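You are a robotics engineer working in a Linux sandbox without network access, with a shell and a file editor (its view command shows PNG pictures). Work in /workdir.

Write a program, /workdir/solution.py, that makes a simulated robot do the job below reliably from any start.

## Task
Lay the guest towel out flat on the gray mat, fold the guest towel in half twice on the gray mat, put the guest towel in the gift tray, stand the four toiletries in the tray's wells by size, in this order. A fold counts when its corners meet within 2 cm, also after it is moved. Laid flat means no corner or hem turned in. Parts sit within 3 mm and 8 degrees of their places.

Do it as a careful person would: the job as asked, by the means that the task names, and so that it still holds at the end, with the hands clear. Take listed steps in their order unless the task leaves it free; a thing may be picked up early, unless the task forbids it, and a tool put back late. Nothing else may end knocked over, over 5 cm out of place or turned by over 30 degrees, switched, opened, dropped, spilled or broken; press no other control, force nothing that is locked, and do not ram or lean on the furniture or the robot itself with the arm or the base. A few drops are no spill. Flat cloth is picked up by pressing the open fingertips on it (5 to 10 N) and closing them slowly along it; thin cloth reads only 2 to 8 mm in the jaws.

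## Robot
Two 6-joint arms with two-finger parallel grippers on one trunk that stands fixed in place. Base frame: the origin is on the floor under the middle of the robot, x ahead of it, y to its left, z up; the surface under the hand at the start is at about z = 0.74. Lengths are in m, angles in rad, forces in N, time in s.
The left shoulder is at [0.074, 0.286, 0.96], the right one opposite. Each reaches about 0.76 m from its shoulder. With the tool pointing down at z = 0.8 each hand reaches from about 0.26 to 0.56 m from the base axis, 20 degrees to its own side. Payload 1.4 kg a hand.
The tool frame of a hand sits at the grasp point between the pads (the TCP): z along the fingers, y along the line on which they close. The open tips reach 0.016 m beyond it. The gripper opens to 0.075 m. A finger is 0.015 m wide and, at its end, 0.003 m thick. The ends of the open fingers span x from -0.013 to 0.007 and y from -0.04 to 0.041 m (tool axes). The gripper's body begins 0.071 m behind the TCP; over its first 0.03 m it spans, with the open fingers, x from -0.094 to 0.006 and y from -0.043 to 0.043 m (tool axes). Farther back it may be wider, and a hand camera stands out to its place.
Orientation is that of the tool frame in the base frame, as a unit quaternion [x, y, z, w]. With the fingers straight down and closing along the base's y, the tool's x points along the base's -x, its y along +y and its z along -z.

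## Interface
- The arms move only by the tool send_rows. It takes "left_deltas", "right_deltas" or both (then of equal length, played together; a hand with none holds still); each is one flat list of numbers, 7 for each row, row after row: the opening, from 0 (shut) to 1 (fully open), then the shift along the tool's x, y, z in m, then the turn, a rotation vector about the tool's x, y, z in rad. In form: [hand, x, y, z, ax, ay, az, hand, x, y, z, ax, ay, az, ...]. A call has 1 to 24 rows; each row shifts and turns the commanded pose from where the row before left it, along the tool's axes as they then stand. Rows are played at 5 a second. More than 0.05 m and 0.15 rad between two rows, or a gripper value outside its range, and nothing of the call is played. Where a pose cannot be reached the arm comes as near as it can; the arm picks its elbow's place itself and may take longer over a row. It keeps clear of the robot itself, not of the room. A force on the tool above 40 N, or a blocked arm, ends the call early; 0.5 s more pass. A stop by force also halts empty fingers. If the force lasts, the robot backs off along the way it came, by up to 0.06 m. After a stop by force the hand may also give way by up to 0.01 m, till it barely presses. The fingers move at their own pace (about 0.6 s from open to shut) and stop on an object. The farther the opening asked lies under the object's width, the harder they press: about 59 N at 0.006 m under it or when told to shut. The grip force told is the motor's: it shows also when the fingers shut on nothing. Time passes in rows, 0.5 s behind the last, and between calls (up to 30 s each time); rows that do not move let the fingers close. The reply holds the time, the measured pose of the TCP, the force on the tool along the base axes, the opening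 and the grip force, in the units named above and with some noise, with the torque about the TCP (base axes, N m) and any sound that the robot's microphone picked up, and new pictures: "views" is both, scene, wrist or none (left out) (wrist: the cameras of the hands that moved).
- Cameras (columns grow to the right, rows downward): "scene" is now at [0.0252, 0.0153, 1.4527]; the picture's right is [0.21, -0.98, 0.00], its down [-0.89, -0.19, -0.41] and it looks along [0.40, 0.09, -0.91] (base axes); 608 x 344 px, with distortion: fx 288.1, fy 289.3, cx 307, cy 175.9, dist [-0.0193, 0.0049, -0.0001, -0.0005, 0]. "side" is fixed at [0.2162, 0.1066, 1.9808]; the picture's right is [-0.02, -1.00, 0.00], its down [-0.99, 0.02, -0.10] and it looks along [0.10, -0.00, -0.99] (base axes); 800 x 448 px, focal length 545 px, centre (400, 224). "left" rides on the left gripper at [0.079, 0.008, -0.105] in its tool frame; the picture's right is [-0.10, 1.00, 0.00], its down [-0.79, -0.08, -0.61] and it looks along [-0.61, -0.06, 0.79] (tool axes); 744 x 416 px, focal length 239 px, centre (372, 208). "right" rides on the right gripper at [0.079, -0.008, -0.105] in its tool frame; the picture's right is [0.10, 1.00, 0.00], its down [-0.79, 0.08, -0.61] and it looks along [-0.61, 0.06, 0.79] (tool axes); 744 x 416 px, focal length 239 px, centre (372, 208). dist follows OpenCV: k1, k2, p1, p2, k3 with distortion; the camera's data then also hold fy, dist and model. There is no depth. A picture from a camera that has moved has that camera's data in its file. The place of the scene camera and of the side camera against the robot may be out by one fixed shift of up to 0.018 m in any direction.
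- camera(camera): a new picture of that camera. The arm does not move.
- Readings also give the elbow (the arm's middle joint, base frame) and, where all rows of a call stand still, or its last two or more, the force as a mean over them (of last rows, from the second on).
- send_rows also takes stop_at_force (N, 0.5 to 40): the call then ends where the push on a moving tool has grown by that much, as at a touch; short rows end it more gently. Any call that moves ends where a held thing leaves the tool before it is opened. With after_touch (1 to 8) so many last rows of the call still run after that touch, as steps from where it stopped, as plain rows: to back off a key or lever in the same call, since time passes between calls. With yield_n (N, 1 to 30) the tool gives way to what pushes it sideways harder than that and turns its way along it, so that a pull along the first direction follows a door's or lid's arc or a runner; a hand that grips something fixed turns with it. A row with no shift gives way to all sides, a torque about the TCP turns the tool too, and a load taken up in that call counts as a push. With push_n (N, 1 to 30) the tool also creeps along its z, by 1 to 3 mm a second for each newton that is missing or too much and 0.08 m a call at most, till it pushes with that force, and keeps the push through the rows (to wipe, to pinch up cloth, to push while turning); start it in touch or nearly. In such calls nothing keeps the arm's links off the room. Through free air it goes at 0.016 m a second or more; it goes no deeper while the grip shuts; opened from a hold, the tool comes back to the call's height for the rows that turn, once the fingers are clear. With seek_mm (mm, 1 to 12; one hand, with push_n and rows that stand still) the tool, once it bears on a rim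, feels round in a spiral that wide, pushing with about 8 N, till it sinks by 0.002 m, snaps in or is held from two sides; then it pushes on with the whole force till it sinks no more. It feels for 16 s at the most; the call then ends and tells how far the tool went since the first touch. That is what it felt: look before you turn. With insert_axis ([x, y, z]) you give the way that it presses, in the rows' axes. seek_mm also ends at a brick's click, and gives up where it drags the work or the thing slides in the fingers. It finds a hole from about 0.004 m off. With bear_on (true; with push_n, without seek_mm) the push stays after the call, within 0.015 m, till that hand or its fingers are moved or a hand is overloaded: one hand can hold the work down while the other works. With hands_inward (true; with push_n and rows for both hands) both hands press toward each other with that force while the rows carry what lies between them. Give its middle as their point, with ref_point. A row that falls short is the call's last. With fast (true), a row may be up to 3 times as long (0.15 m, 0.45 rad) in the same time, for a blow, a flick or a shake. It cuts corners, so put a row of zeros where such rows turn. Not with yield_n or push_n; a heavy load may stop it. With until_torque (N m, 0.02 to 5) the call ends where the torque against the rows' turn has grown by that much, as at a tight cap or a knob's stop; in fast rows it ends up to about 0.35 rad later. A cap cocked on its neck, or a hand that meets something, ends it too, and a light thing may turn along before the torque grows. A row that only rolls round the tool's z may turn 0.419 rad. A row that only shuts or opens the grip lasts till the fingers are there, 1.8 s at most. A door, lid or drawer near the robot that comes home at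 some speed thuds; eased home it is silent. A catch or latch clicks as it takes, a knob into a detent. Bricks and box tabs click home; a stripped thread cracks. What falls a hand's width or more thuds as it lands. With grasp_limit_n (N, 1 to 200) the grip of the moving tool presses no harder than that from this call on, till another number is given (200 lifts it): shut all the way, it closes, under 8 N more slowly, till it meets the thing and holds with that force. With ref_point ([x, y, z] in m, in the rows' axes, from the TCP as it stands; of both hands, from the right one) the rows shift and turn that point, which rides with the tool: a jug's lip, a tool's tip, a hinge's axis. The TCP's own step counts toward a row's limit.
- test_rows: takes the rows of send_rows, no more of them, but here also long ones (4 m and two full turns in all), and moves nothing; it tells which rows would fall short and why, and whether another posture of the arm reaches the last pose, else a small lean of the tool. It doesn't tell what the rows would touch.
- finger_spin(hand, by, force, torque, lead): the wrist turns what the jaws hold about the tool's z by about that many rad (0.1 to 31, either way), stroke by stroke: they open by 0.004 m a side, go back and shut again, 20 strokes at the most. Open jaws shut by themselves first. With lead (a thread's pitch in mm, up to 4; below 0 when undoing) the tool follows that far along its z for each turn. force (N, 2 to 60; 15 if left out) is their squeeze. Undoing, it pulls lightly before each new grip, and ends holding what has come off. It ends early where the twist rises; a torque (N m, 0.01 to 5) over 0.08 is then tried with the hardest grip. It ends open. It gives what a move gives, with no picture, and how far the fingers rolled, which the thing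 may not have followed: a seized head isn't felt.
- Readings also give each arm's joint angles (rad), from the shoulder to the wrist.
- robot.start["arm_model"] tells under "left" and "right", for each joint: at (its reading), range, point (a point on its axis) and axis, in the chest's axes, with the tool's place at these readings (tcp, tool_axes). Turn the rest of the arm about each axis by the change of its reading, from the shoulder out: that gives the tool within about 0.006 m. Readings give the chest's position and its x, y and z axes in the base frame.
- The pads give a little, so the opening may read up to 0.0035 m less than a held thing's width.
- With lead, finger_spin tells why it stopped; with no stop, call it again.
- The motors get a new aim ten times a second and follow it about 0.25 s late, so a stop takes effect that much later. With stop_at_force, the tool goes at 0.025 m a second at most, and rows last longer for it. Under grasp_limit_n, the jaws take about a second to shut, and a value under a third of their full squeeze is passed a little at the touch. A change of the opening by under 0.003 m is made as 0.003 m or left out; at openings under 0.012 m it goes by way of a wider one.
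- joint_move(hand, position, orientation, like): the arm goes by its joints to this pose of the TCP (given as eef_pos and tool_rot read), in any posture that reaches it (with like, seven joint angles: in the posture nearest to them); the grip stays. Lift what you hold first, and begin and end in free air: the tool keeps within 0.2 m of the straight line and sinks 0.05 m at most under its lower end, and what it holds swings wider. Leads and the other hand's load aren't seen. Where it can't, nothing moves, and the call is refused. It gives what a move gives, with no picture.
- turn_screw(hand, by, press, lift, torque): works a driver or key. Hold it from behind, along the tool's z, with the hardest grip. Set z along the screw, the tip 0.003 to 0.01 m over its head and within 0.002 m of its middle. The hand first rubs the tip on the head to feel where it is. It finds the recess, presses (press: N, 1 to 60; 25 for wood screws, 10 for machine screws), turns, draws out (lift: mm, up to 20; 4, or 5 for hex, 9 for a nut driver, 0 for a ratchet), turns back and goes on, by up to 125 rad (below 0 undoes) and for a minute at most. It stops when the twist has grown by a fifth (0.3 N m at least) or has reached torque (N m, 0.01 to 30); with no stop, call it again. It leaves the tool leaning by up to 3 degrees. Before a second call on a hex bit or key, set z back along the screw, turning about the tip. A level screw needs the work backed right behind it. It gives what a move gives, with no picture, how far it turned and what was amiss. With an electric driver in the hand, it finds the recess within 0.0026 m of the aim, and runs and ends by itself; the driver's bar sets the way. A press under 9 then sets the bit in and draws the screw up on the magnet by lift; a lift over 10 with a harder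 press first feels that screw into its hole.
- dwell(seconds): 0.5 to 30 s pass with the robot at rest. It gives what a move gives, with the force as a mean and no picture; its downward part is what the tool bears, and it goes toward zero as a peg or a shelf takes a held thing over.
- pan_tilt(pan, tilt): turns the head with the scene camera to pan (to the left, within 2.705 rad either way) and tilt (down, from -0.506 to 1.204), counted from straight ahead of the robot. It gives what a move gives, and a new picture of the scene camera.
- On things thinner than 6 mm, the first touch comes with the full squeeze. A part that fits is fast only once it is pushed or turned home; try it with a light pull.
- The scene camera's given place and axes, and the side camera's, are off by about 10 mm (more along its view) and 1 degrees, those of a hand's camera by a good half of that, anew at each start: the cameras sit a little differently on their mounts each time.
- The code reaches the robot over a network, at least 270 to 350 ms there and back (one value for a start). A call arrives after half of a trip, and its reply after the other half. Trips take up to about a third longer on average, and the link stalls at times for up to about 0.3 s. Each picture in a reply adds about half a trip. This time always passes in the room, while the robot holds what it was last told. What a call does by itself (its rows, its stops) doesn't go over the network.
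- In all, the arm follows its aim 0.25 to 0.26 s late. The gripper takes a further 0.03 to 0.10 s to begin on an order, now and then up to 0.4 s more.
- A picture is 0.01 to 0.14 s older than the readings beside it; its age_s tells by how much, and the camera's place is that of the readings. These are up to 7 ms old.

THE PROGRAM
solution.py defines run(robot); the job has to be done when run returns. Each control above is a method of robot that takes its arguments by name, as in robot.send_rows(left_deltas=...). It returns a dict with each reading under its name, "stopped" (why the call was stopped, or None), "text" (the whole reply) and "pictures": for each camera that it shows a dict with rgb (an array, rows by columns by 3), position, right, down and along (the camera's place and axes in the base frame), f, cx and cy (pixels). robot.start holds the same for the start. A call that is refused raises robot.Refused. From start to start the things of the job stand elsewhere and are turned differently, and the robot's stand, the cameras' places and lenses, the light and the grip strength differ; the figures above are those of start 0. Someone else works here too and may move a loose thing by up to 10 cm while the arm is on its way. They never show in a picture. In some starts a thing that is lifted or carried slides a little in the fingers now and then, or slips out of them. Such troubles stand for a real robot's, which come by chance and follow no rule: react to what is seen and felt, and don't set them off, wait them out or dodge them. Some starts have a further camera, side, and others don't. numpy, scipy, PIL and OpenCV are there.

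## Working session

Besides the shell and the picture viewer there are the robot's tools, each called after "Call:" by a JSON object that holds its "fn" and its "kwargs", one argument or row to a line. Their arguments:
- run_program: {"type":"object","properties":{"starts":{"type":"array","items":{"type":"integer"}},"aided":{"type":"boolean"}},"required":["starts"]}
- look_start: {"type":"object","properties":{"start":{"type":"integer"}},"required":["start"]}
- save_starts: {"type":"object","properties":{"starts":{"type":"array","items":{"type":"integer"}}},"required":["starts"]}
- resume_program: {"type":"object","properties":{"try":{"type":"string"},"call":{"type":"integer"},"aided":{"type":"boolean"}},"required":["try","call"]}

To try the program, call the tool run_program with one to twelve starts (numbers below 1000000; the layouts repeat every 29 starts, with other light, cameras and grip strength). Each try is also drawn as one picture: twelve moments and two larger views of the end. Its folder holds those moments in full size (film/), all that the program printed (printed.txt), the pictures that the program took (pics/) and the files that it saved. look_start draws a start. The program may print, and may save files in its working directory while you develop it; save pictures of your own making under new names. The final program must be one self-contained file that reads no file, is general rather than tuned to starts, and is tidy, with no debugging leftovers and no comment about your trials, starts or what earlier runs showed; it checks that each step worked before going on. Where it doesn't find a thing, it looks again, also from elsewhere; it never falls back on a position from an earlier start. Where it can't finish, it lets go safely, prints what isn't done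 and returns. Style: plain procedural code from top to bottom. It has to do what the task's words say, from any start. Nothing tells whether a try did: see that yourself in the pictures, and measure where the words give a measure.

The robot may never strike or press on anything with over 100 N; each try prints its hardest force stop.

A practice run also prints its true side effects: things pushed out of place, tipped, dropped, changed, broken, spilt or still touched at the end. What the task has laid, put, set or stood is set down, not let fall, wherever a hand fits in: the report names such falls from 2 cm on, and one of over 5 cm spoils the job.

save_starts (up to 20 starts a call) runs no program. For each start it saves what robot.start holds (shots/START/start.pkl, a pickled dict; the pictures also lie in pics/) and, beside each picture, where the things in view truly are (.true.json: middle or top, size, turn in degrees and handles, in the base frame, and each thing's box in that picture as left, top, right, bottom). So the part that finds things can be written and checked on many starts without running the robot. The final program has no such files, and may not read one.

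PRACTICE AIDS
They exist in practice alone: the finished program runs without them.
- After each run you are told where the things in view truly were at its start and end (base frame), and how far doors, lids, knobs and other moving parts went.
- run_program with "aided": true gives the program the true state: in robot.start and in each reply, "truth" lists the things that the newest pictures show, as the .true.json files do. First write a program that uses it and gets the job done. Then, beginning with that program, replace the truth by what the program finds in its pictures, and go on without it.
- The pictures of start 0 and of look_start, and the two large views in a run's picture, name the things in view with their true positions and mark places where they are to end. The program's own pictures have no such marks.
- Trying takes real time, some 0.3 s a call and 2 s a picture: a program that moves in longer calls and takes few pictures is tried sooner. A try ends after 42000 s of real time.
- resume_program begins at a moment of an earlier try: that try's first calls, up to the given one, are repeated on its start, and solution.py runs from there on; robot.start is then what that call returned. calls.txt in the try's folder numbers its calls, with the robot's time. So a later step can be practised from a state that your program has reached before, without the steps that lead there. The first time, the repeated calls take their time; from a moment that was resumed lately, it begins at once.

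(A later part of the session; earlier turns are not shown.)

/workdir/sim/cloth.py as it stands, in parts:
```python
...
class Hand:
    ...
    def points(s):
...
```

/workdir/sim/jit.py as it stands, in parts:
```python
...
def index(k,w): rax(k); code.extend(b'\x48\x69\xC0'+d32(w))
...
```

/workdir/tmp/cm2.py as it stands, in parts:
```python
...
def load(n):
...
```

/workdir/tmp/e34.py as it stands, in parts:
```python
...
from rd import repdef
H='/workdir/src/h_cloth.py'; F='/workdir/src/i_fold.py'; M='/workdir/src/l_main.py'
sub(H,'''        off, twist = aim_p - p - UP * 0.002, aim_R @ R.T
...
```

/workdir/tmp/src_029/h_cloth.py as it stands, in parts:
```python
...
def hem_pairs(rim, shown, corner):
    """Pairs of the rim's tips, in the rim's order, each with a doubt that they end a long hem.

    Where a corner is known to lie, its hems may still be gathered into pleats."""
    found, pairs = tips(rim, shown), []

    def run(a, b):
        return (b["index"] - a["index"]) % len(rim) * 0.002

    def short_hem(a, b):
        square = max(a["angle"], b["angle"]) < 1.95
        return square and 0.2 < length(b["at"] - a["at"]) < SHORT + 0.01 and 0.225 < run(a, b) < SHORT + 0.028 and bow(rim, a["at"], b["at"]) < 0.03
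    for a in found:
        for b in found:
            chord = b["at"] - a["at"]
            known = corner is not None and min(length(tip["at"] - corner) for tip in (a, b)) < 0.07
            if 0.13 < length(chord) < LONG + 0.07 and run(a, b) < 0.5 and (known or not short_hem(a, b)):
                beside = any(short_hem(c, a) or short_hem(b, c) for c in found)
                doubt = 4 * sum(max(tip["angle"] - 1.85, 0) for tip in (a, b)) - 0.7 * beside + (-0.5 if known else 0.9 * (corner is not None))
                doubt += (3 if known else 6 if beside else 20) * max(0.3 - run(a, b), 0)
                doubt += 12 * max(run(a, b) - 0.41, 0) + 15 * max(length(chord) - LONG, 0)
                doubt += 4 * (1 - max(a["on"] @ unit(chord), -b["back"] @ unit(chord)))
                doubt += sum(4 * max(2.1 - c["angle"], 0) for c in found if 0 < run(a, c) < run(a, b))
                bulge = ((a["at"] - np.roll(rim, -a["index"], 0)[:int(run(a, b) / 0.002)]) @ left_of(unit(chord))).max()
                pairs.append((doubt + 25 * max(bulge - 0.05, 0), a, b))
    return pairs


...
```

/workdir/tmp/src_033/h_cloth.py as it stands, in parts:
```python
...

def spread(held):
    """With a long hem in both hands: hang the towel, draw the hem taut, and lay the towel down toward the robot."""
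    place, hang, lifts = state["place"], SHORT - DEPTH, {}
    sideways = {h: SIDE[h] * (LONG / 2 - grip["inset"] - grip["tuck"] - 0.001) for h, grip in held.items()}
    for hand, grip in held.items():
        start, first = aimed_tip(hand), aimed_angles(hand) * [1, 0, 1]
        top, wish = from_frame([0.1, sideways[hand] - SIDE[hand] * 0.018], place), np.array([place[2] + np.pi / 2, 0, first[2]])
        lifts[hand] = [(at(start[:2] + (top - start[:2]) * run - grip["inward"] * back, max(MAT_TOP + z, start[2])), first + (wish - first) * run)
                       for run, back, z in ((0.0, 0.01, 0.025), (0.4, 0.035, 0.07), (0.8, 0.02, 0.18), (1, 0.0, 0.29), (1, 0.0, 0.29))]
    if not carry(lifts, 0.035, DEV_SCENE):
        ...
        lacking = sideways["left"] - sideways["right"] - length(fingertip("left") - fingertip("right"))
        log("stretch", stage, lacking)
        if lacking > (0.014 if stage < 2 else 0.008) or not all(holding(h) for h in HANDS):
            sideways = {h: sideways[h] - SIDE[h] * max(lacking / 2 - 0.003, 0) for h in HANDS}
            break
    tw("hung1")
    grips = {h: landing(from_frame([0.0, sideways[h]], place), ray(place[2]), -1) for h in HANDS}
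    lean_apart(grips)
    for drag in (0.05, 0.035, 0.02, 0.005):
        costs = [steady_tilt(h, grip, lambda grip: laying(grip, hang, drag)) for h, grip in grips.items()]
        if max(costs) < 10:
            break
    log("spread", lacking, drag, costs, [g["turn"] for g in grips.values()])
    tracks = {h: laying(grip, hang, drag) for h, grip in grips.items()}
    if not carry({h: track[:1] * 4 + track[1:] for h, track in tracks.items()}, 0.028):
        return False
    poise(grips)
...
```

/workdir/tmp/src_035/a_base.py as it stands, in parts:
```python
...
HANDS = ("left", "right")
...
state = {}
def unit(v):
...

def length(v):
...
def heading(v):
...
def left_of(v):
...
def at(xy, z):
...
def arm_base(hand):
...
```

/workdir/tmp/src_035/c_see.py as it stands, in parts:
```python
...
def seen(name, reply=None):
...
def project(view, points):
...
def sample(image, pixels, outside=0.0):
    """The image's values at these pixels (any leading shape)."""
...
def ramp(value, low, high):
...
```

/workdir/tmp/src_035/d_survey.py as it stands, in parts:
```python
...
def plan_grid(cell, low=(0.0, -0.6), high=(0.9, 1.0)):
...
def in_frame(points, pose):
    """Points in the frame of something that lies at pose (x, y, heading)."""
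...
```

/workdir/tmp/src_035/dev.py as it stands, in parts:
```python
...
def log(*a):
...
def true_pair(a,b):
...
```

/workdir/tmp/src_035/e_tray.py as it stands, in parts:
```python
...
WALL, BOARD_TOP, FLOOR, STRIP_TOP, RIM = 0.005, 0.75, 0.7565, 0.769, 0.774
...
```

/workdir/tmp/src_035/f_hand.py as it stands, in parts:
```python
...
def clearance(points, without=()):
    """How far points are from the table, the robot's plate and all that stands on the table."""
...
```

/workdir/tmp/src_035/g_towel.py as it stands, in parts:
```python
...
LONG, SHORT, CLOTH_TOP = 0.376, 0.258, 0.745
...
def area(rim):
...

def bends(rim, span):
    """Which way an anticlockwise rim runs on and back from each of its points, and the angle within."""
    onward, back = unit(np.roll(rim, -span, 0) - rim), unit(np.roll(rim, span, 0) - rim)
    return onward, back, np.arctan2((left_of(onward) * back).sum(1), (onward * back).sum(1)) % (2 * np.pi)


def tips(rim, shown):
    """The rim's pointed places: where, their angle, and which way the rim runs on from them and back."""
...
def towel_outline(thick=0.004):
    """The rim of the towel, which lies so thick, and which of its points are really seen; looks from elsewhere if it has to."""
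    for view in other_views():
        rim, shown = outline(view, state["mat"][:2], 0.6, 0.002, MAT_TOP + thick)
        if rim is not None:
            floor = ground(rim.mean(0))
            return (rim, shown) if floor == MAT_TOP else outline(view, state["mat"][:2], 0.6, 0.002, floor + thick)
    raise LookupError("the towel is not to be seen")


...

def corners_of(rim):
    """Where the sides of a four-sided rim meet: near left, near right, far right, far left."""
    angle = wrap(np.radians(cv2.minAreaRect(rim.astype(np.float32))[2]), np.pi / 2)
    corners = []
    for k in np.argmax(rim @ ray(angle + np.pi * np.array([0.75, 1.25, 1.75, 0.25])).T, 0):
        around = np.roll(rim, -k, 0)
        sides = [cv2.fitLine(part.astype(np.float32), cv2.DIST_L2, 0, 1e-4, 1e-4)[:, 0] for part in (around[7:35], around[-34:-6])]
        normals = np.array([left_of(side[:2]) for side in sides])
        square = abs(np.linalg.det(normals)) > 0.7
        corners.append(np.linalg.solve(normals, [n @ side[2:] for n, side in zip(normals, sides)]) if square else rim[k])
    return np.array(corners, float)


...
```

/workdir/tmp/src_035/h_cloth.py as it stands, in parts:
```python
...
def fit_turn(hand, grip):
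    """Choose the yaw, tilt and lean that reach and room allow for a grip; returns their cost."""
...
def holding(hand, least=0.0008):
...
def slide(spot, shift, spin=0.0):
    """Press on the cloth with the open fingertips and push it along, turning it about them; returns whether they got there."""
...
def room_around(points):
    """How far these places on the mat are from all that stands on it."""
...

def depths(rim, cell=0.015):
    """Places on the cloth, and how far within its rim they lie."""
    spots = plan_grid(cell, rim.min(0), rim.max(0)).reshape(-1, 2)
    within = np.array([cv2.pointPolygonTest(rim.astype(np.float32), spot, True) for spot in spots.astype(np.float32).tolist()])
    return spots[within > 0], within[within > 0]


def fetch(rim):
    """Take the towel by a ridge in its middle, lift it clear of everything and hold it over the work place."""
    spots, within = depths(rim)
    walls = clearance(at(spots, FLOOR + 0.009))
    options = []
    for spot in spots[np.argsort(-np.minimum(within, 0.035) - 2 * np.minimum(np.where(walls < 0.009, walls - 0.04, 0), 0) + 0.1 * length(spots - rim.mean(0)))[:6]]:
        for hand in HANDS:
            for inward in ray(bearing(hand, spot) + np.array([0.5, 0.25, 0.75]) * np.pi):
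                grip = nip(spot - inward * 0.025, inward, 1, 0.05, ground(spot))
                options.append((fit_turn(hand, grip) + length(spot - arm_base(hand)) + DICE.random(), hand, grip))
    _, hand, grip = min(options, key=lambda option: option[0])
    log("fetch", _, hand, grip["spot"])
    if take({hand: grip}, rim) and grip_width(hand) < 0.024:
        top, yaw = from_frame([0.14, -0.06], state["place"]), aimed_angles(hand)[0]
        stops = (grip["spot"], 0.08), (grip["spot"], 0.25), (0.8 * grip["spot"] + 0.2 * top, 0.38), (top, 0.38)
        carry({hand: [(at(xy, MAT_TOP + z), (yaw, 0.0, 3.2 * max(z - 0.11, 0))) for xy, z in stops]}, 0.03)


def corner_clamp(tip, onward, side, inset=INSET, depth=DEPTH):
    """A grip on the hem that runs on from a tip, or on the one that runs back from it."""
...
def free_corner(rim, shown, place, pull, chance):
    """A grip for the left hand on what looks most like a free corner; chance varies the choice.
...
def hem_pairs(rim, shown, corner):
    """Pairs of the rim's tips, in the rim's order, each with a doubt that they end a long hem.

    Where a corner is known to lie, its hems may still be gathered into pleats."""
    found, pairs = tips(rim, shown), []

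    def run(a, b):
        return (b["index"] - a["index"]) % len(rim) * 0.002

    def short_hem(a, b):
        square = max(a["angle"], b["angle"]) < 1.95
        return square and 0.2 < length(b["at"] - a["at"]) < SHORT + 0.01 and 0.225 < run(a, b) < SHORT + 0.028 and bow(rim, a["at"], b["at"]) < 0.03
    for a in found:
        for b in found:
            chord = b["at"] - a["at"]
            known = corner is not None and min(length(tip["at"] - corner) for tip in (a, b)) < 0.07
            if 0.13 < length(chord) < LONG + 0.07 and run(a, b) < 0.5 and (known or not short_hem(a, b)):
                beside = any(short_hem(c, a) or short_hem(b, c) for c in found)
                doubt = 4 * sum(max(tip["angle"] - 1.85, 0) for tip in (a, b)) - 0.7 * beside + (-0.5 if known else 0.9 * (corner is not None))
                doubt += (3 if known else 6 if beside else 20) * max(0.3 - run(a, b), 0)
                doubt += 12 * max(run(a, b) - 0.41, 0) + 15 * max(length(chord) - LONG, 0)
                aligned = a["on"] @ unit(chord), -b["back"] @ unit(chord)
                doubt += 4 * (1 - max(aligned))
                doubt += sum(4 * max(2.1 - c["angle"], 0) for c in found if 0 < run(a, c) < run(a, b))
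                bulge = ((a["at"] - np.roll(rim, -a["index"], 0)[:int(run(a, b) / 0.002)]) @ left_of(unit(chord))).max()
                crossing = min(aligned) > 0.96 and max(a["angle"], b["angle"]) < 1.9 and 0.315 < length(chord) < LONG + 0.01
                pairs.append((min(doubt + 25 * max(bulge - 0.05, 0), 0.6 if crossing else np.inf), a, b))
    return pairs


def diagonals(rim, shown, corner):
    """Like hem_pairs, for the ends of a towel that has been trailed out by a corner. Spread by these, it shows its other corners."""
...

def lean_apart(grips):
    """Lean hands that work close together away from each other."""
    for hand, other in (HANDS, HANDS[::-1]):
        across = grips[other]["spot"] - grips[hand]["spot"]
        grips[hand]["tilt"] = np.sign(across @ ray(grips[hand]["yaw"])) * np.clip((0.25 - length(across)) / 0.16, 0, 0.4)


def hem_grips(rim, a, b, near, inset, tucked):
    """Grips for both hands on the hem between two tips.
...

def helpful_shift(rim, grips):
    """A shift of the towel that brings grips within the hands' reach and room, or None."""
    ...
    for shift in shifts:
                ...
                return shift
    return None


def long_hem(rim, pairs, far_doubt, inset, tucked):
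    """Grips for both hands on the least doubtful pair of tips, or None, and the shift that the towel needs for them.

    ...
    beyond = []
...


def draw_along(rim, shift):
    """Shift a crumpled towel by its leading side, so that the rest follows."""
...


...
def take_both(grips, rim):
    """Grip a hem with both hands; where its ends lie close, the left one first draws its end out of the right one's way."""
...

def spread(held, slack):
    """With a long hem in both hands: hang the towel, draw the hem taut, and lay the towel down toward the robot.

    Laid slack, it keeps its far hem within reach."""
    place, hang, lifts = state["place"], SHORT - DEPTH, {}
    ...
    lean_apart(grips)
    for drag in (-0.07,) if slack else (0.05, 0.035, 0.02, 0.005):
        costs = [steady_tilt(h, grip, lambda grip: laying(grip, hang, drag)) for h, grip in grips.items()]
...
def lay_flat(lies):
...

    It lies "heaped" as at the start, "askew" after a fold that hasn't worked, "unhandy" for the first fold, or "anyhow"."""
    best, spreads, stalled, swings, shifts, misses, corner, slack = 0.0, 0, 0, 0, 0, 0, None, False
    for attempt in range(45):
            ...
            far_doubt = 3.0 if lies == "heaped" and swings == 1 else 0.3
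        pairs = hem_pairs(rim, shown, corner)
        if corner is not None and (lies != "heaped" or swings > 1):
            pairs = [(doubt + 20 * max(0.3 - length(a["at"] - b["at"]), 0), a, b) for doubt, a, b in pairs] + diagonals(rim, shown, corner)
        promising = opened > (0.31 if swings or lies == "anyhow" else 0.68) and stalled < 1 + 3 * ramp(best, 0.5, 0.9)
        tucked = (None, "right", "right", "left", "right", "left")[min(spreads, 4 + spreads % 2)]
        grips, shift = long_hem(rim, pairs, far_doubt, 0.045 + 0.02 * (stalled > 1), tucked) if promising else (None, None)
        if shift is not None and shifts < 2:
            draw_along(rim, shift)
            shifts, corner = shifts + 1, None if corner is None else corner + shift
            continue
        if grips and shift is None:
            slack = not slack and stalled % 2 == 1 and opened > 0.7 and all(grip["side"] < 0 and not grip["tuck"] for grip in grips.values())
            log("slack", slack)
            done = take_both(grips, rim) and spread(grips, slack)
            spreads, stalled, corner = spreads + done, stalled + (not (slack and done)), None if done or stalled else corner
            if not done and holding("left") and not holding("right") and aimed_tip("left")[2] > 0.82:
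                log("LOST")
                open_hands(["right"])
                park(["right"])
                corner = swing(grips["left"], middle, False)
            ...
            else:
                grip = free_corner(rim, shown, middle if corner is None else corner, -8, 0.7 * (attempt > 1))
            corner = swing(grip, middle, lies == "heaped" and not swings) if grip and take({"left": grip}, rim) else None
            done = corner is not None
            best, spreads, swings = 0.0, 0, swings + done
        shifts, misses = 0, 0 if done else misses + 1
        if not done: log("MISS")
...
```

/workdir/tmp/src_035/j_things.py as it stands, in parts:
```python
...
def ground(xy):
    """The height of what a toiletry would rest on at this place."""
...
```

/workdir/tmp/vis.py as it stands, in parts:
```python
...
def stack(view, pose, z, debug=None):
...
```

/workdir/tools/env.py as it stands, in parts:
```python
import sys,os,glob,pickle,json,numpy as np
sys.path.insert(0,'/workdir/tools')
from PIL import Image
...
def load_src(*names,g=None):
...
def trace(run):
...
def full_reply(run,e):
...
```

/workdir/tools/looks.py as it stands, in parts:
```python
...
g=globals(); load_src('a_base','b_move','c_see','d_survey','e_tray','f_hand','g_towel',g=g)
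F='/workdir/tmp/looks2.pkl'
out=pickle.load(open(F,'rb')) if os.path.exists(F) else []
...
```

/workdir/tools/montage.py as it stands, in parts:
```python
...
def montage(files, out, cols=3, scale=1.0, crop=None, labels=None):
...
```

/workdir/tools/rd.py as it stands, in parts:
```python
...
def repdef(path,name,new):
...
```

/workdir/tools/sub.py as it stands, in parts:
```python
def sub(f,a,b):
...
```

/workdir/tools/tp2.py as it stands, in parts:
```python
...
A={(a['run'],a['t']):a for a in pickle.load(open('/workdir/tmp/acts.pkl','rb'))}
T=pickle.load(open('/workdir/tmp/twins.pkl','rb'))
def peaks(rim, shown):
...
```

```bash
cd /workdir; cp -r src tmp/src_before036; python - <<'E'
import sys; sys.path.insert(0,'tools')
from sub import sub
from rd import repdef
H='src/h_cloth.py'; G='src/g_towel.py'; F='src/i_fold.py'; M='src/l_main.py'
sub(G,'''        if rim is not None:
            floor = ground(rim.mean(0))
''','''        if rim is not None:
            state["view"], floor = view, ground(rim.mean(0))
''')
sub(G,'''def bends(rim, span):''','''def within(rim, points):
    """How far these places lie inside the rim."""
    return np.array([cv2.pointPolygonTest(rim.astype(np.float32), point, True) for point in points.astype(np.float32).tolist()])


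def bends(rim, span):''')
sub(G,'''def corners_of(rim):''','''def line_strength(view, rim, a, b):
    """How clearly a picture shows an edge on the cloth that runs about from one place to another."""
    line, across = np.linspace(0.9 * a + 0.1 * b, 0.2 * a + 0.8 * b, 60), left_of(unit(b - a))
    line = line[within(rim, line) > 0.012]
    if len(line) < 12:
        return 0.0
    offsets = np.linspace(*plan_grid(0.002, (-0.02, -0.02), (0.021, 0.021)).reshape(-1, 2).T, len(line)).T[..., None]
    one, middle, other = (sample(view["light"], project(view, at(line + across * (offsets + d), CLOTH_TOP))) for d in (-0.004, 0, 0.004))
    return max(np.abs(np.median(one - other, 1)).max(), np.median(one + other - 2 * middle, 1).max())


def corners_of(rim):''')
repdef(H,'depths','''
def depths(rim, cell=0.015):
    """Places on the cloth, and how far within its rim they lie."""
    spots = plan_grid(cell, rim.min(0), rim.max(0)).reshape(-1, 2)
    depth = within(rim, spots)
    return spots[depth > 0], depth[depth > 0]
''')
sub(H,'''    spots, within = depths(rim)
    walls = clearance(at(spots, FLOOR + 0.009))
    options = []
    for spot in spots[np.argsort(-np.minimum(within, 0.035) - 2 * np.minimum(np.where(walls < 0.009, walls - 0.04, 0), 0) + 0.1 * length(spots - rim.mean(0)))[:6]]:''',
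'''    spots, depth = depths(rim)
    walls, options = clearance(at(spots, FLOOR + 0.009)), []
    unfit = 2 * (walls < 0.009) * (0.04 - walls) - np.minimum(depth, 0.035) + 0.1 * length(spots - rim.mean(0))
    for spot in spots[np.argsort(unfit)[:6]]:''')
sub(H,'''                aligned = a["on"] @ unit(chord), -b["back"] @ unit(chord)
                doubt += 4 * (1 - max(aligned))
''','''                doubt += 4 * (1 - max(a["on"] @ unit(chord), -b["back"] @ unit(chord)))
''')
sub(H,'''                crossing = min(aligned) > 0.96 and max(a["angle"], b["angle"]) < 1.9 and 0.315 < length(chord) < LONG + 0.01
                pairs.append((min(doubt + 25 * max(bulge - 0.05, 0), 0.6 if crossing else np.inf), a, b))
''','''                pairs.append((doubt + 25 * max(bulge - 0.05, 0), a, b))
''')
sub(H,'''def lean_apart(grips):''','''def upper_hem(rim, shown):
    """Like hem_pairs, for a towel that lies folded on a diagonal: the long hem of its upper layer, which crosses the lower one."""
    ends = sorted(tips(rim, shown), key=lambda tip: tip["at"][1])
    if len(ends) < 3 or length(ends[-1]["at"] - ends[0]["at"]) < 0.385 or area(rim) > 0.68 * LONG * SHORT:
        return []
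    right, left, options = ends[0], ends[-1], [(0.017, [])]
    for tip in ends[1:-1]:
        if tip["angle"] < 2.1 and (right["at"] - tip["at"]) @ left_of(unit(left["at"] - right["at"])) > 0.1:
            for beside, end, pair in ((left, right, (-1.0, right, tip)), (right, left, (-1.0, tip, left))):
                if 0.19 < length(tip["at"] - beside["at"]) < 0.3 < length(tip["at"] - end["at"]) < 0.41:
                    options.append((line_strength(state["view"], rim, tip["at"], end["at"]), [pair]))
    log("upper", [(round(float(s), 3), true_pair(p[0][1]["at"], p[0][2]["at"])) for s, p in options[1:]])
    return max(options, key=lambda option: option[0])[1]


def awaited_hem(rim, shown, ends):
    """Like hem_pairs, for a hem whose ends have been pushed to about these places."""
    near = [[tip for tip in tips(rim, shown) if length(tip["at"] - end) < 0.055] for end in ends]
    return [(-1.0, *(min(found, key=lambda tip: tip["angle"]) for found in near))] if near and all(near) else []


def lean_apart(grips):''')
repdef(H,'helpful_shift','''
def shift_for(rim, grips):
    """A push that brings both grips within the hands' reach and room, or None: where, how far, and where the corners then lie.

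    It is made on the towel's leading side, so that the rest follows."""
    spots, depth = depths(rim)
    for shift in np.array([[0, 5], [0, -5], [-5, 0], [4, 0], [-4, 6], [-4, -6], [4, 6], [0, 10], [0, -10], [-9, 0], [-7, 9], [-7, -9]]) / 100:
        if room_around(rim + shift).min() > min(room_around(rim).min(), 0.03) - 0.002 and (rim + shift)[:, 0].min() > 0.2:
            if all(could_grip(h, grip, 0.8 * shift) for h, grip in grips.items()):
                lead, aside = in_frame(spots, np.append(rim.mean(0), heading(shift))).T
                fit = lead - 0.5 * np.abs(aside) + 4 * np.minimum(depth, 0.035) + 2 * np.minimum(room_around(spots + shift), 0.06)
                fit -= 2 * np.maximum(0.27 - spots[:, 0] - min(shift[0], 0), 0)
                return spots[fit.argmax()], shift, {h: grip["corner"] + 0.8 * shift for h, grip in grips.items()}
    return None


def pull_for(rim, grips):
    """Like shift_for, for a far corner beyond the right hand's reach: it alone is pushed, and the cloth before it buckles."""
    grip, other = grips["right"], grips["left"]
    hem = unit(grip["corner"] - other["corner"])
    shifts = plan_grid(0.025, (-0.15, -0.1), (-0.04, 0.01)).reshape(-1, 2)
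    places = grip["corner"] + shifts
    free = (room_around(places) > 0.045) & (places[:, 0] > rim[:, 0].min() + 0.09)
    for shift in shifts[free][np.argsort(length(shifts[free] * [1, 1.3]))]:
        drawn = hem * max(shift @ hem, 0)
        if could_grip("right", grip, 0.85 * shift) and could_grip("left", other, drawn):
            return grip["corner"] - 0.05 * hem + 0.028 * grip["inward"], shift, {"right": grip["corner"] + shift, "left": other["corner"] + drawn}
    return None
''')
sub(H,'''def shift_for(rim, grips):''','''def could_grip(hand, grip, shift):
    spot = grip["spot"] + shift
    return 0.19 < length(spot - arm_base(hand)) < 0.66 and fit_turn(hand, {**grip, "spot": spot}) < 5


def shift_for(rim, grips):''')
repdef(H,'draw_along','')
repdef(H,'long_hem','''
def long_hem(rim, pairs, far_doubt, inset, tucked, may_push):
    """Grips for both hands on the least doubtful pair of tips, or None, and the push that the towel needs for them, or None.

    A far doubt below zero doubts near hems."""
    pairs = [(doubt + max(far_doubt * np.sign(b["at"][1] - a["at"][1]), 0), a, b) for doubt, a, b in pairs]
    best = np.inf, None, None
    for doubt, a, b in sorted((pair for pair in pairs if pair[0] < max(1.5, far_doubt - 0.5)), key=lambda pair: pair[0])[:4]:
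        run = unit(b["at"] - a["at"])[1]
        for near in ([run < 0] + [run >= 0] * int(abs(run) < 0.45)) * int(doubt < best[0]):
            grips = hem_grips(rim, a, b, near, inset, tucked)
            cost = sum(fit_turn(h, grip) for h, grip in grips.items())
            log("pair", true_pair(a["at"], b["at"]), round(doubt, 2), round(cost, 2), length(a["at"] - b["at"]), [g["inset"] for g in grips.values()], a["angle"], b["angle"])
            if cost < 11.2:
                return grips, None
            push = may_push and best[2] is None and (shift_for(rim, grips) or not near and pull_for(rim, grips))
            if push:
                best = doubt + 0.4, grips, push
    return best[1:]
''')
sub(H,'''def spread(held, slack):
    """With a long hem in both hands: hang the towel, draw the hem taut, and lay the towel down toward the robot.

    Laid slack, it keeps its far hem within reach."""''','''def spread(held):
    """With a long hem in both hands: hang the towel, draw the hem taut, and lay the towel down toward the robot."""''')
sub(H,"for drag in (-0.07,) if slack else (0.05, 0.035, 0.02, 0.005):","for drag in (0.05, 0.035, 0.02, 0.005):")
sub(H,"best, spreads, stalled, swings, shifts, misses, corner, slack = 0.0, 0, 0, 0, 0, 0, None, False","best, spreads, stalled, swings, pushes, misses, corner, awaited = 0.0, 0, 0, 0, 0, 0, None, []")
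s=open(H).read(); a=s.index('        pairs = hem_pairs(rim, shown, corner)\n'); b=s.index('            if not done and holding("left") and not holding("right")')
s=s[:a]+'''        pairs = hem_pairs(rim, shown, corner)
        if corner is not None and (lies != "heaped" or swings > 1):
            pairs = [(doubt + 20 * max(0.3 - length(a["at"] - b["at"]), 0), a, b) for doubt, a, b in pairs] + diagonals(rim, shown, corner)
        sure = awaited_hem(rim, shown, awaited) or (upper_hem(rim, shown) if spreads and stalled < 3 else [])
        promising = sure or opened > (0.31 if swings or lies == "anyhow" else 0.68) and stalled < 1 + 3 * ramp(best, 0.5, 0.9)
        tucked = (None, "right", "right", "left", "right", "left")[min(spreads, 4 + spreads % 2)]
        grips, push = long_hem(rim, sure or pairs, far_doubt, 0.045 + 0.02 * (stalled > 1), tucked, pushes < 2) if promising else (None, None)
        if push:
            spot, shift, ends = push
            log("push", spot, shift)
            slide(spot, shift)
            awaited = [ends[h] for h in sorted(HANDS, key=lambda h: not grips[h]["onward"])]
            pushes, corner = pushes + 1, None if corner is None else corner + shift
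            continue
        if grips:
            done = take_both(grips, rim) and spread(grips)
            best = 0.0 if done and corner is not None else best
            spreads, stalled, corner = spreads + done, stalled + 1, None if done or stalled else corner
'''+s[b:]
open(H,'w').write(s)
sub(H,'''            else:
                grip = free_corner(rim, shown, middle if corner is None''','''            elif sure:
                grip = free_corner(rim, shown, max((tip["at"] for tip in sure[0][1:]), key=lambda place: place[0]), 14, 0.7 * misses)
            else:
                grip = free_corner(rim, shown, middle if corner is None''')
sub(H,"        shifts, misses = 0, 0 if done else misses + 1","        pushes, awaited, misses = 0, [], 0 if done else misses + 1")
E
grep -n 'V\[' src/[a-l]_*.py | cut -c1-210; sed -n 1,45p src/d_survey.py
```

```text
src/b_move.py:34:    return max(state["reply"]["time_s"] / V["limit"], (time.monotonic() - state["began"]) / 36000)
src/h_cloth.py:203:        legs += [clamp_step(grip, grip["jaw"], off + UP * z, 2) for z in (0.0, V["brush"])]
src/h_cloth.py:207:        paths[hand] += [air_step(hand, tip + UP * z, angles, grip["jaw"], rows) for z, rows in ((V["brush"], 1 + int(brush / 0.01)), (0.04, 2), (0.07, 2))]
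src/i_fold.py:77:    gap = length(fingertip("left") - fingertip("right")) - V["slack"]
src/i_fold.py:81:        outward, flap = SIDE[hand] * along, V["flap1"][hand] + 0.009 * (ramp(grip_width(hand), 0.0025, 0.0029) - 1)
src/i_fold.py:82:        ends[hand] = turned_over(grip, grip["spot"] + ahead * 0.135 + outward * INSET, outward, INSET + SIDE[hand] * V["glide"], flap)
src/i_fold.py:107:    if not take({"left": grip}, rim, V["squeeze"]) or not carry({"left": track + track[-1:]}, 0.025, "wrist"):
src/i_fold.py:109:    end = turned_over(grip, stays, left_of(along), 0.024 - V["across2"], 0.04 + V["short2"])
src/i_fold.py:135:    grip = make(from_frame(half - [0, V["inset3"]], pose), -ray(pose[2]), side, V["depth3"], 4, play=0.1, floor=floor)
src/i_fold.py:138:    return {**grip, "pose": pose, "hang": 2 * half[0] - grip["depth"] - 0.01, "cant": V["cant3"], "force": V["force3"]}
src/i_fold.py:144:    return laying(end, hang, V["drag3"])[:2] + [hover(end, hang + V["drag3"] - 0.08, hang - 0.05, 0.7 * cant), hover(end, 0.0, 0.03, cant)]
src/i_fold.py:193:    lead = np.array([0.004 - np.clip(0.107 - half[0], 0, 0.015), V["aside3"]])
src/i_fold.py:194:    return [np.append(from_frame(lead, np.append(middle, lie)), lie + V["yaw3"]) for lie in state["tray"][2] + np.array([0.5, -0.5]) * np.pi]
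src/i_fold.py:226:    if not take({hand: grip}, rim, V["squeeze3"]):
src/i_fold.py:249:    slip_out(hand, end, 0.013, end["slope"], V["widen3"])
src/l_main.py:75:        if length(far - near) > V["width1"] or stack is not None and stack_span(stack) > V["meet1"]:
src/l_main.py:91:        if stack_span(stack) < V["meet2"] or spent() > 0.75:
src/l_main.py:134:    if stack_span(stack) < V["meet3"]:

# ---------------------------------------------------------------- the table

MAT, MAT_TOP = np.array([0.2, 0.45]), 0.7413
PARK = {"left": (np.array([0.09, 0.55, 0.98]), tool_axes(1.4)), "right": (np.array([0.26, -0.48, 0.98]), tool_axes(-0.4))}
TOUR = {"left": [(0.40, 0.30, 0.98, 0.0, 0.45), (0.33, 0.10, 0.94, -1.6, 0.0), (0.25, 0.50, 0.92, -0.6, 0.0),
                 (0.38, 0.46, 0.94, 1.8, 0.25)],
        "right": [(0.36, -0.33, 0.98, 0.0, 0.45), (0.33, -0.28, 0.94, 1.4, 0.0), (0.26, 0.04, 0.93, 0.2, 0.2),
                  (0.38, 0.10, 0.94, 2.2, 0.55)]}
ARM_SPREAD = np.array([0.012, 0.012, 0.012, 0.06, 0.05, 0.06, 0.03, 0.004, 0.007, 0.005, 0.01, 0.01, 0.01])
PLAY = np.array([0.005] * 3 + [0.001] * 3)
HEAD_SPREAD = np.array([0.015] * 3 + [0.015] * 3)


def plan_grid(cell, low=(0.0, -0.6), high=(0.9, 1.0)):
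    return np.stack(np.meshgrid(np.arange(low[0], high[0], cell), np.arange(low[1], high[1], cell), indexing="ij"), -1)


def in_frame(points, pose):
    """Points in the frame of something that lies at pose (x, y, heading)."""
    d = np.asarray(points)[..., :2] - pose[:2]
    return np.stack([d @ ray(pose[2]), d @ left_of(ray(pose[2]))], -1)


def from_frame(points, pose):
    points = np.asarray(points, float)
    return pose[:2] + points[..., :1] * ray(pose[2]) + points[..., 1:2] * left_of(ray(pose[2]))


def box_distance(local, half):
    d = np.abs(local) - half
    return length(np.maximum(d, 0)) + np.minimum(d.max(-1), 0)


def best_match(layers, grid, pattern, size, angles):
    """The pose at which a pattern (weights for each layer, by place in its own frame) fits best, and its score."""
    cell = grid[1, 0, 0] - grid[0, 0, 0]
    span = np.arange(-int(size / cell), int(size / cell) + 1) * cell
    local = np.stack(np.meshgrid(span, span, indexing="ij"), -1)
    best = -np.inf, None
    for angle in angles:
        weights = pattern(in_frame(local, np.array([0.0, 0.0, angle])))
        score = sum(cv2.filter2D(layer, -1, w.astype(np.float32), borderType=cv2.BORDER_CONSTANT)
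                    for layer, w in zip(layers, weights))
        if score.max() > best[0]:
```

```bash
cd /workdir; cat > tools/tp3.py <<'E'
# tp3.py out : what the present policy does with twin peaks and trapezoids
import sys,time; sys.path.insert(0,'/workdir/tools')
from env import *
import cv2
g=globals(); load_src('a_base','b_move','c_see','d_survey','e_tray','f_hand','g_towel','h_cloth','i_fold',g=g)
def log(*a): pass
def true_pair(*a): return ''
L=pickle.load(open('/workdir/tmp/looks2.pkl','rb'))
def view_of(o):
    e={x['n']:x for x in trace(o['run'])}; cur={}
    for n in sorted(e):
        if n<=o['n']: cur={**cur,**e[n]['reply']}
    state.clear(); state.update(e[o['n']]['st']); r={**cur,**full_reply(o['run'],e[o['n']])}; state['reply']=r; state['berth']=0.015; return seen('scene',r)
if sys.argv[2]=='twins': sel=[o for o,v in pickle.load(open('/workdir/tmp/twins.pkl','rb'))]
else:
    sel=[o for w in sys.argv[2:] for s,t0,t1 in [w.split(':')] for o in L if o['run'].endswith('start'+s) and int(t0)<=o['t']<=int(t1) and o['rim'] is not None and o['prev']=='spread']
ims=[];labs=[]
for o in sel[:42]:
    v=state['view']=view_of(o); state['view']=v; rim,shown=o['rim'],o['shown']; t0=time.time()
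    sure=upper_hem(rim,shown); grips,push=long_hem(rim,sure or hem_pairs(rim,shown,None),-0.8,0.045,'right',True)
    S=0.0025; m=(rim.min(0)+rim.max(0))/2; i,j=np.mgrid[0:150,0:240]; P=np.stack([m[0]+(75-i)*S,m[1]+(110-j)*S],-1)
    px=project(v,at(P,0.748)).astype(np.float32); im=cv2.remap(v['rgb'],px[...,0],px[...,1],cv2.INTER_CUBIC).copy()
    f=lambda p:(int(110-(p[1]-m[1])/S),int(75-(p[0]-m[0])/S))
    for k,c in enumerate(o['c']): cv2.putText(im,'ABCD'[k],f(c),0,0.4,(0,80,0),1)
    if sure: cv2.line(im,f(sure[0][1]['at']),f(sure[0][2]['at']),(255,255,0),1)
    for h in grips or {}: cv2.circle(im,f(grips[h]['spot']),4,(255,0,0) if h=='right' else (0,0,255),-1)
    if push: cv2.arrowedLine(im,f(push[0]),f(push[0]+push[1]),(0,0,0),2)
    ims.append(im); labs.append('%s %d %.0fs'%(o['run'][9:],o['t'],time.time()-t0))
montage(ims,sys.argv[1],7,1.0,labels=labs)
E
time python tools/tp3.py tmp/lk1.png twins
```

```text
real	0m7.245s
user	0m7.102s
sys	0m0.259s
```

View /workdir/tmp/lk1.png

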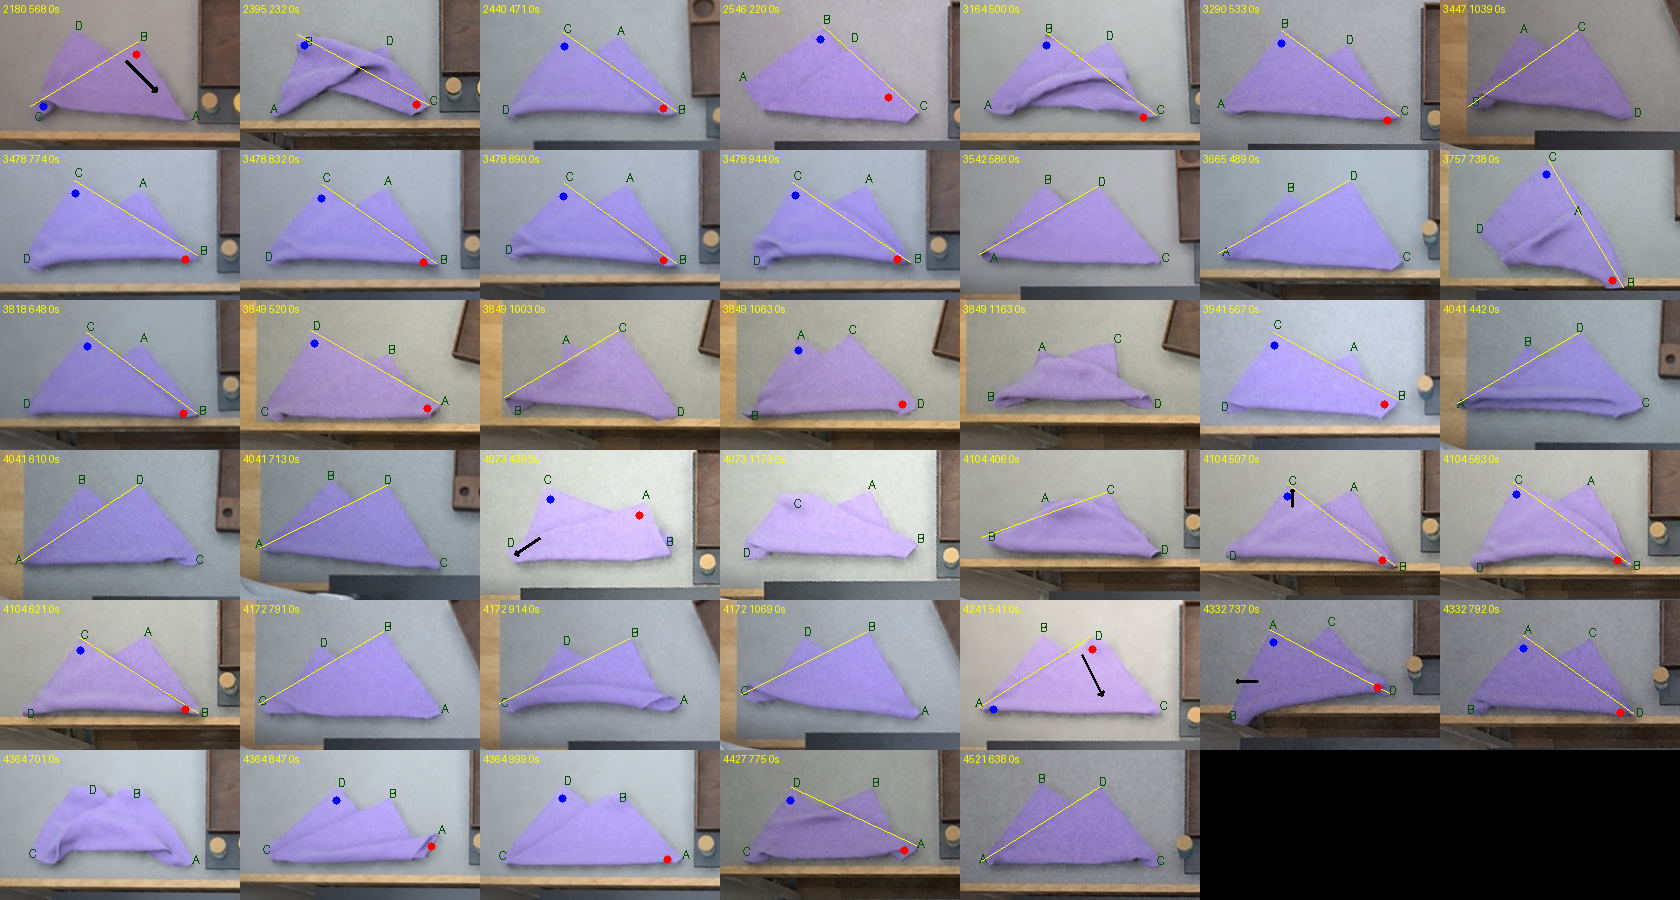

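```bash
cd /workdir; python - <<'E'
import sys; sys.path.insert(0,'tools')
from sub import sub
from rd import repdef
H='src/h_cloth.py'
repdef(H,'long_hem','''
def long_hem(rim, pairs, far_doubt, inset, tucked, may_push):
    """Grips for both hands on the least doubtful pair of tips, or None, and the push that the towel needs for them, or None.

    A far doubt below zero doubts near hems. The right hand reaches a far corner more easily by its other hem."""
    pairs = [(doubt + max(far_doubt * np.sign(b["at"][1] - a["at"][1]), 0), a, b) for doubt, a, b in pairs]
    best = np.inf, None, None
    for doubt, a, b in sorted((pair for pair in pairs if pair[0] < max(1.5, far_doubt - 0.5)), key=lambda pair: pair[0])[:4]:
        run = unit(b["at"] - a["at"])[1]
        for near, other_hem in [(run < 0, False)] + [(run >= 0, False)] * int(abs(run) < 0.45) + [(False, True)] * int(run > 0.45):
            price = doubt + 0.45 * other_hem
            if price >= best[0]:
                continue
            grips = hem_grips(rim, a, b, near, inset, None if other_hem else tucked)
            if other_hem:
                grips["right"] = {**corner_clamp(a, False, 1), "tuck": 0.0}
            cost = sum(fit_turn(h, grip) for h, grip in grips.items())
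            log("pair", true_pair(a["at"], b["at"]), other_hem, round(doubt, 2), round(cost, 2), length(a["at"] - b["at"]), [g["inset"] for g in grips.values()], a["angle"], b["angle"])
            if cost < 11.2:
                best = price, grips, None
            elif may_push and price + 0.4 < best[0]:
                push = shift_for(rim, grips) or not near and pull_for(rim, grips)
                best = (price + 0.4, grips, push) if push else best
    return best[1:]
''')
sub(H,'''grip["corner"] - 0.05 * hem + 0.028 * grip["inward"], shift,''','''grip["corner"] - 0.05 * hem - 0.028 * left_of(hem), shift,''')
sub(H,'''            awaited = [ends[h] for h in sorted(HANDS, key=lambda h: not grips[h]["onward"])]
''','''            awaited = [ends[h] for h in (HANDS if grips["left"]["onward"] else HANDS[::-1])]
''')
sub(H,'''        if tip["angle"] < 2.1 and (right["at"] - tip["at"])''','''        if (right["at"] - tip["at"])''')
sub(H,'''options.append((line_strength(state["view"], rim, tip["at"], end["at"]), [pair]))''','''options.append((line_strength(state["view"], rim, tip["at"], end["at"]) + 0.005 * (end is left), [pair]))''')
E
time python tools/tp3.py tmp/lk1.png twins;  python tools/tp3.py tmp/lk2.png 3726:500:1100 3973:400:800 4073:650:1000 4005:250:520 4427:450:760 4210:450:620 4301:850:1010 3511:700:1100 2719:700:1000 3258:550:700 3695:450:700
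```

```text
real	0m8.503s
user	0m8.435s
sys	0m0.216s
```

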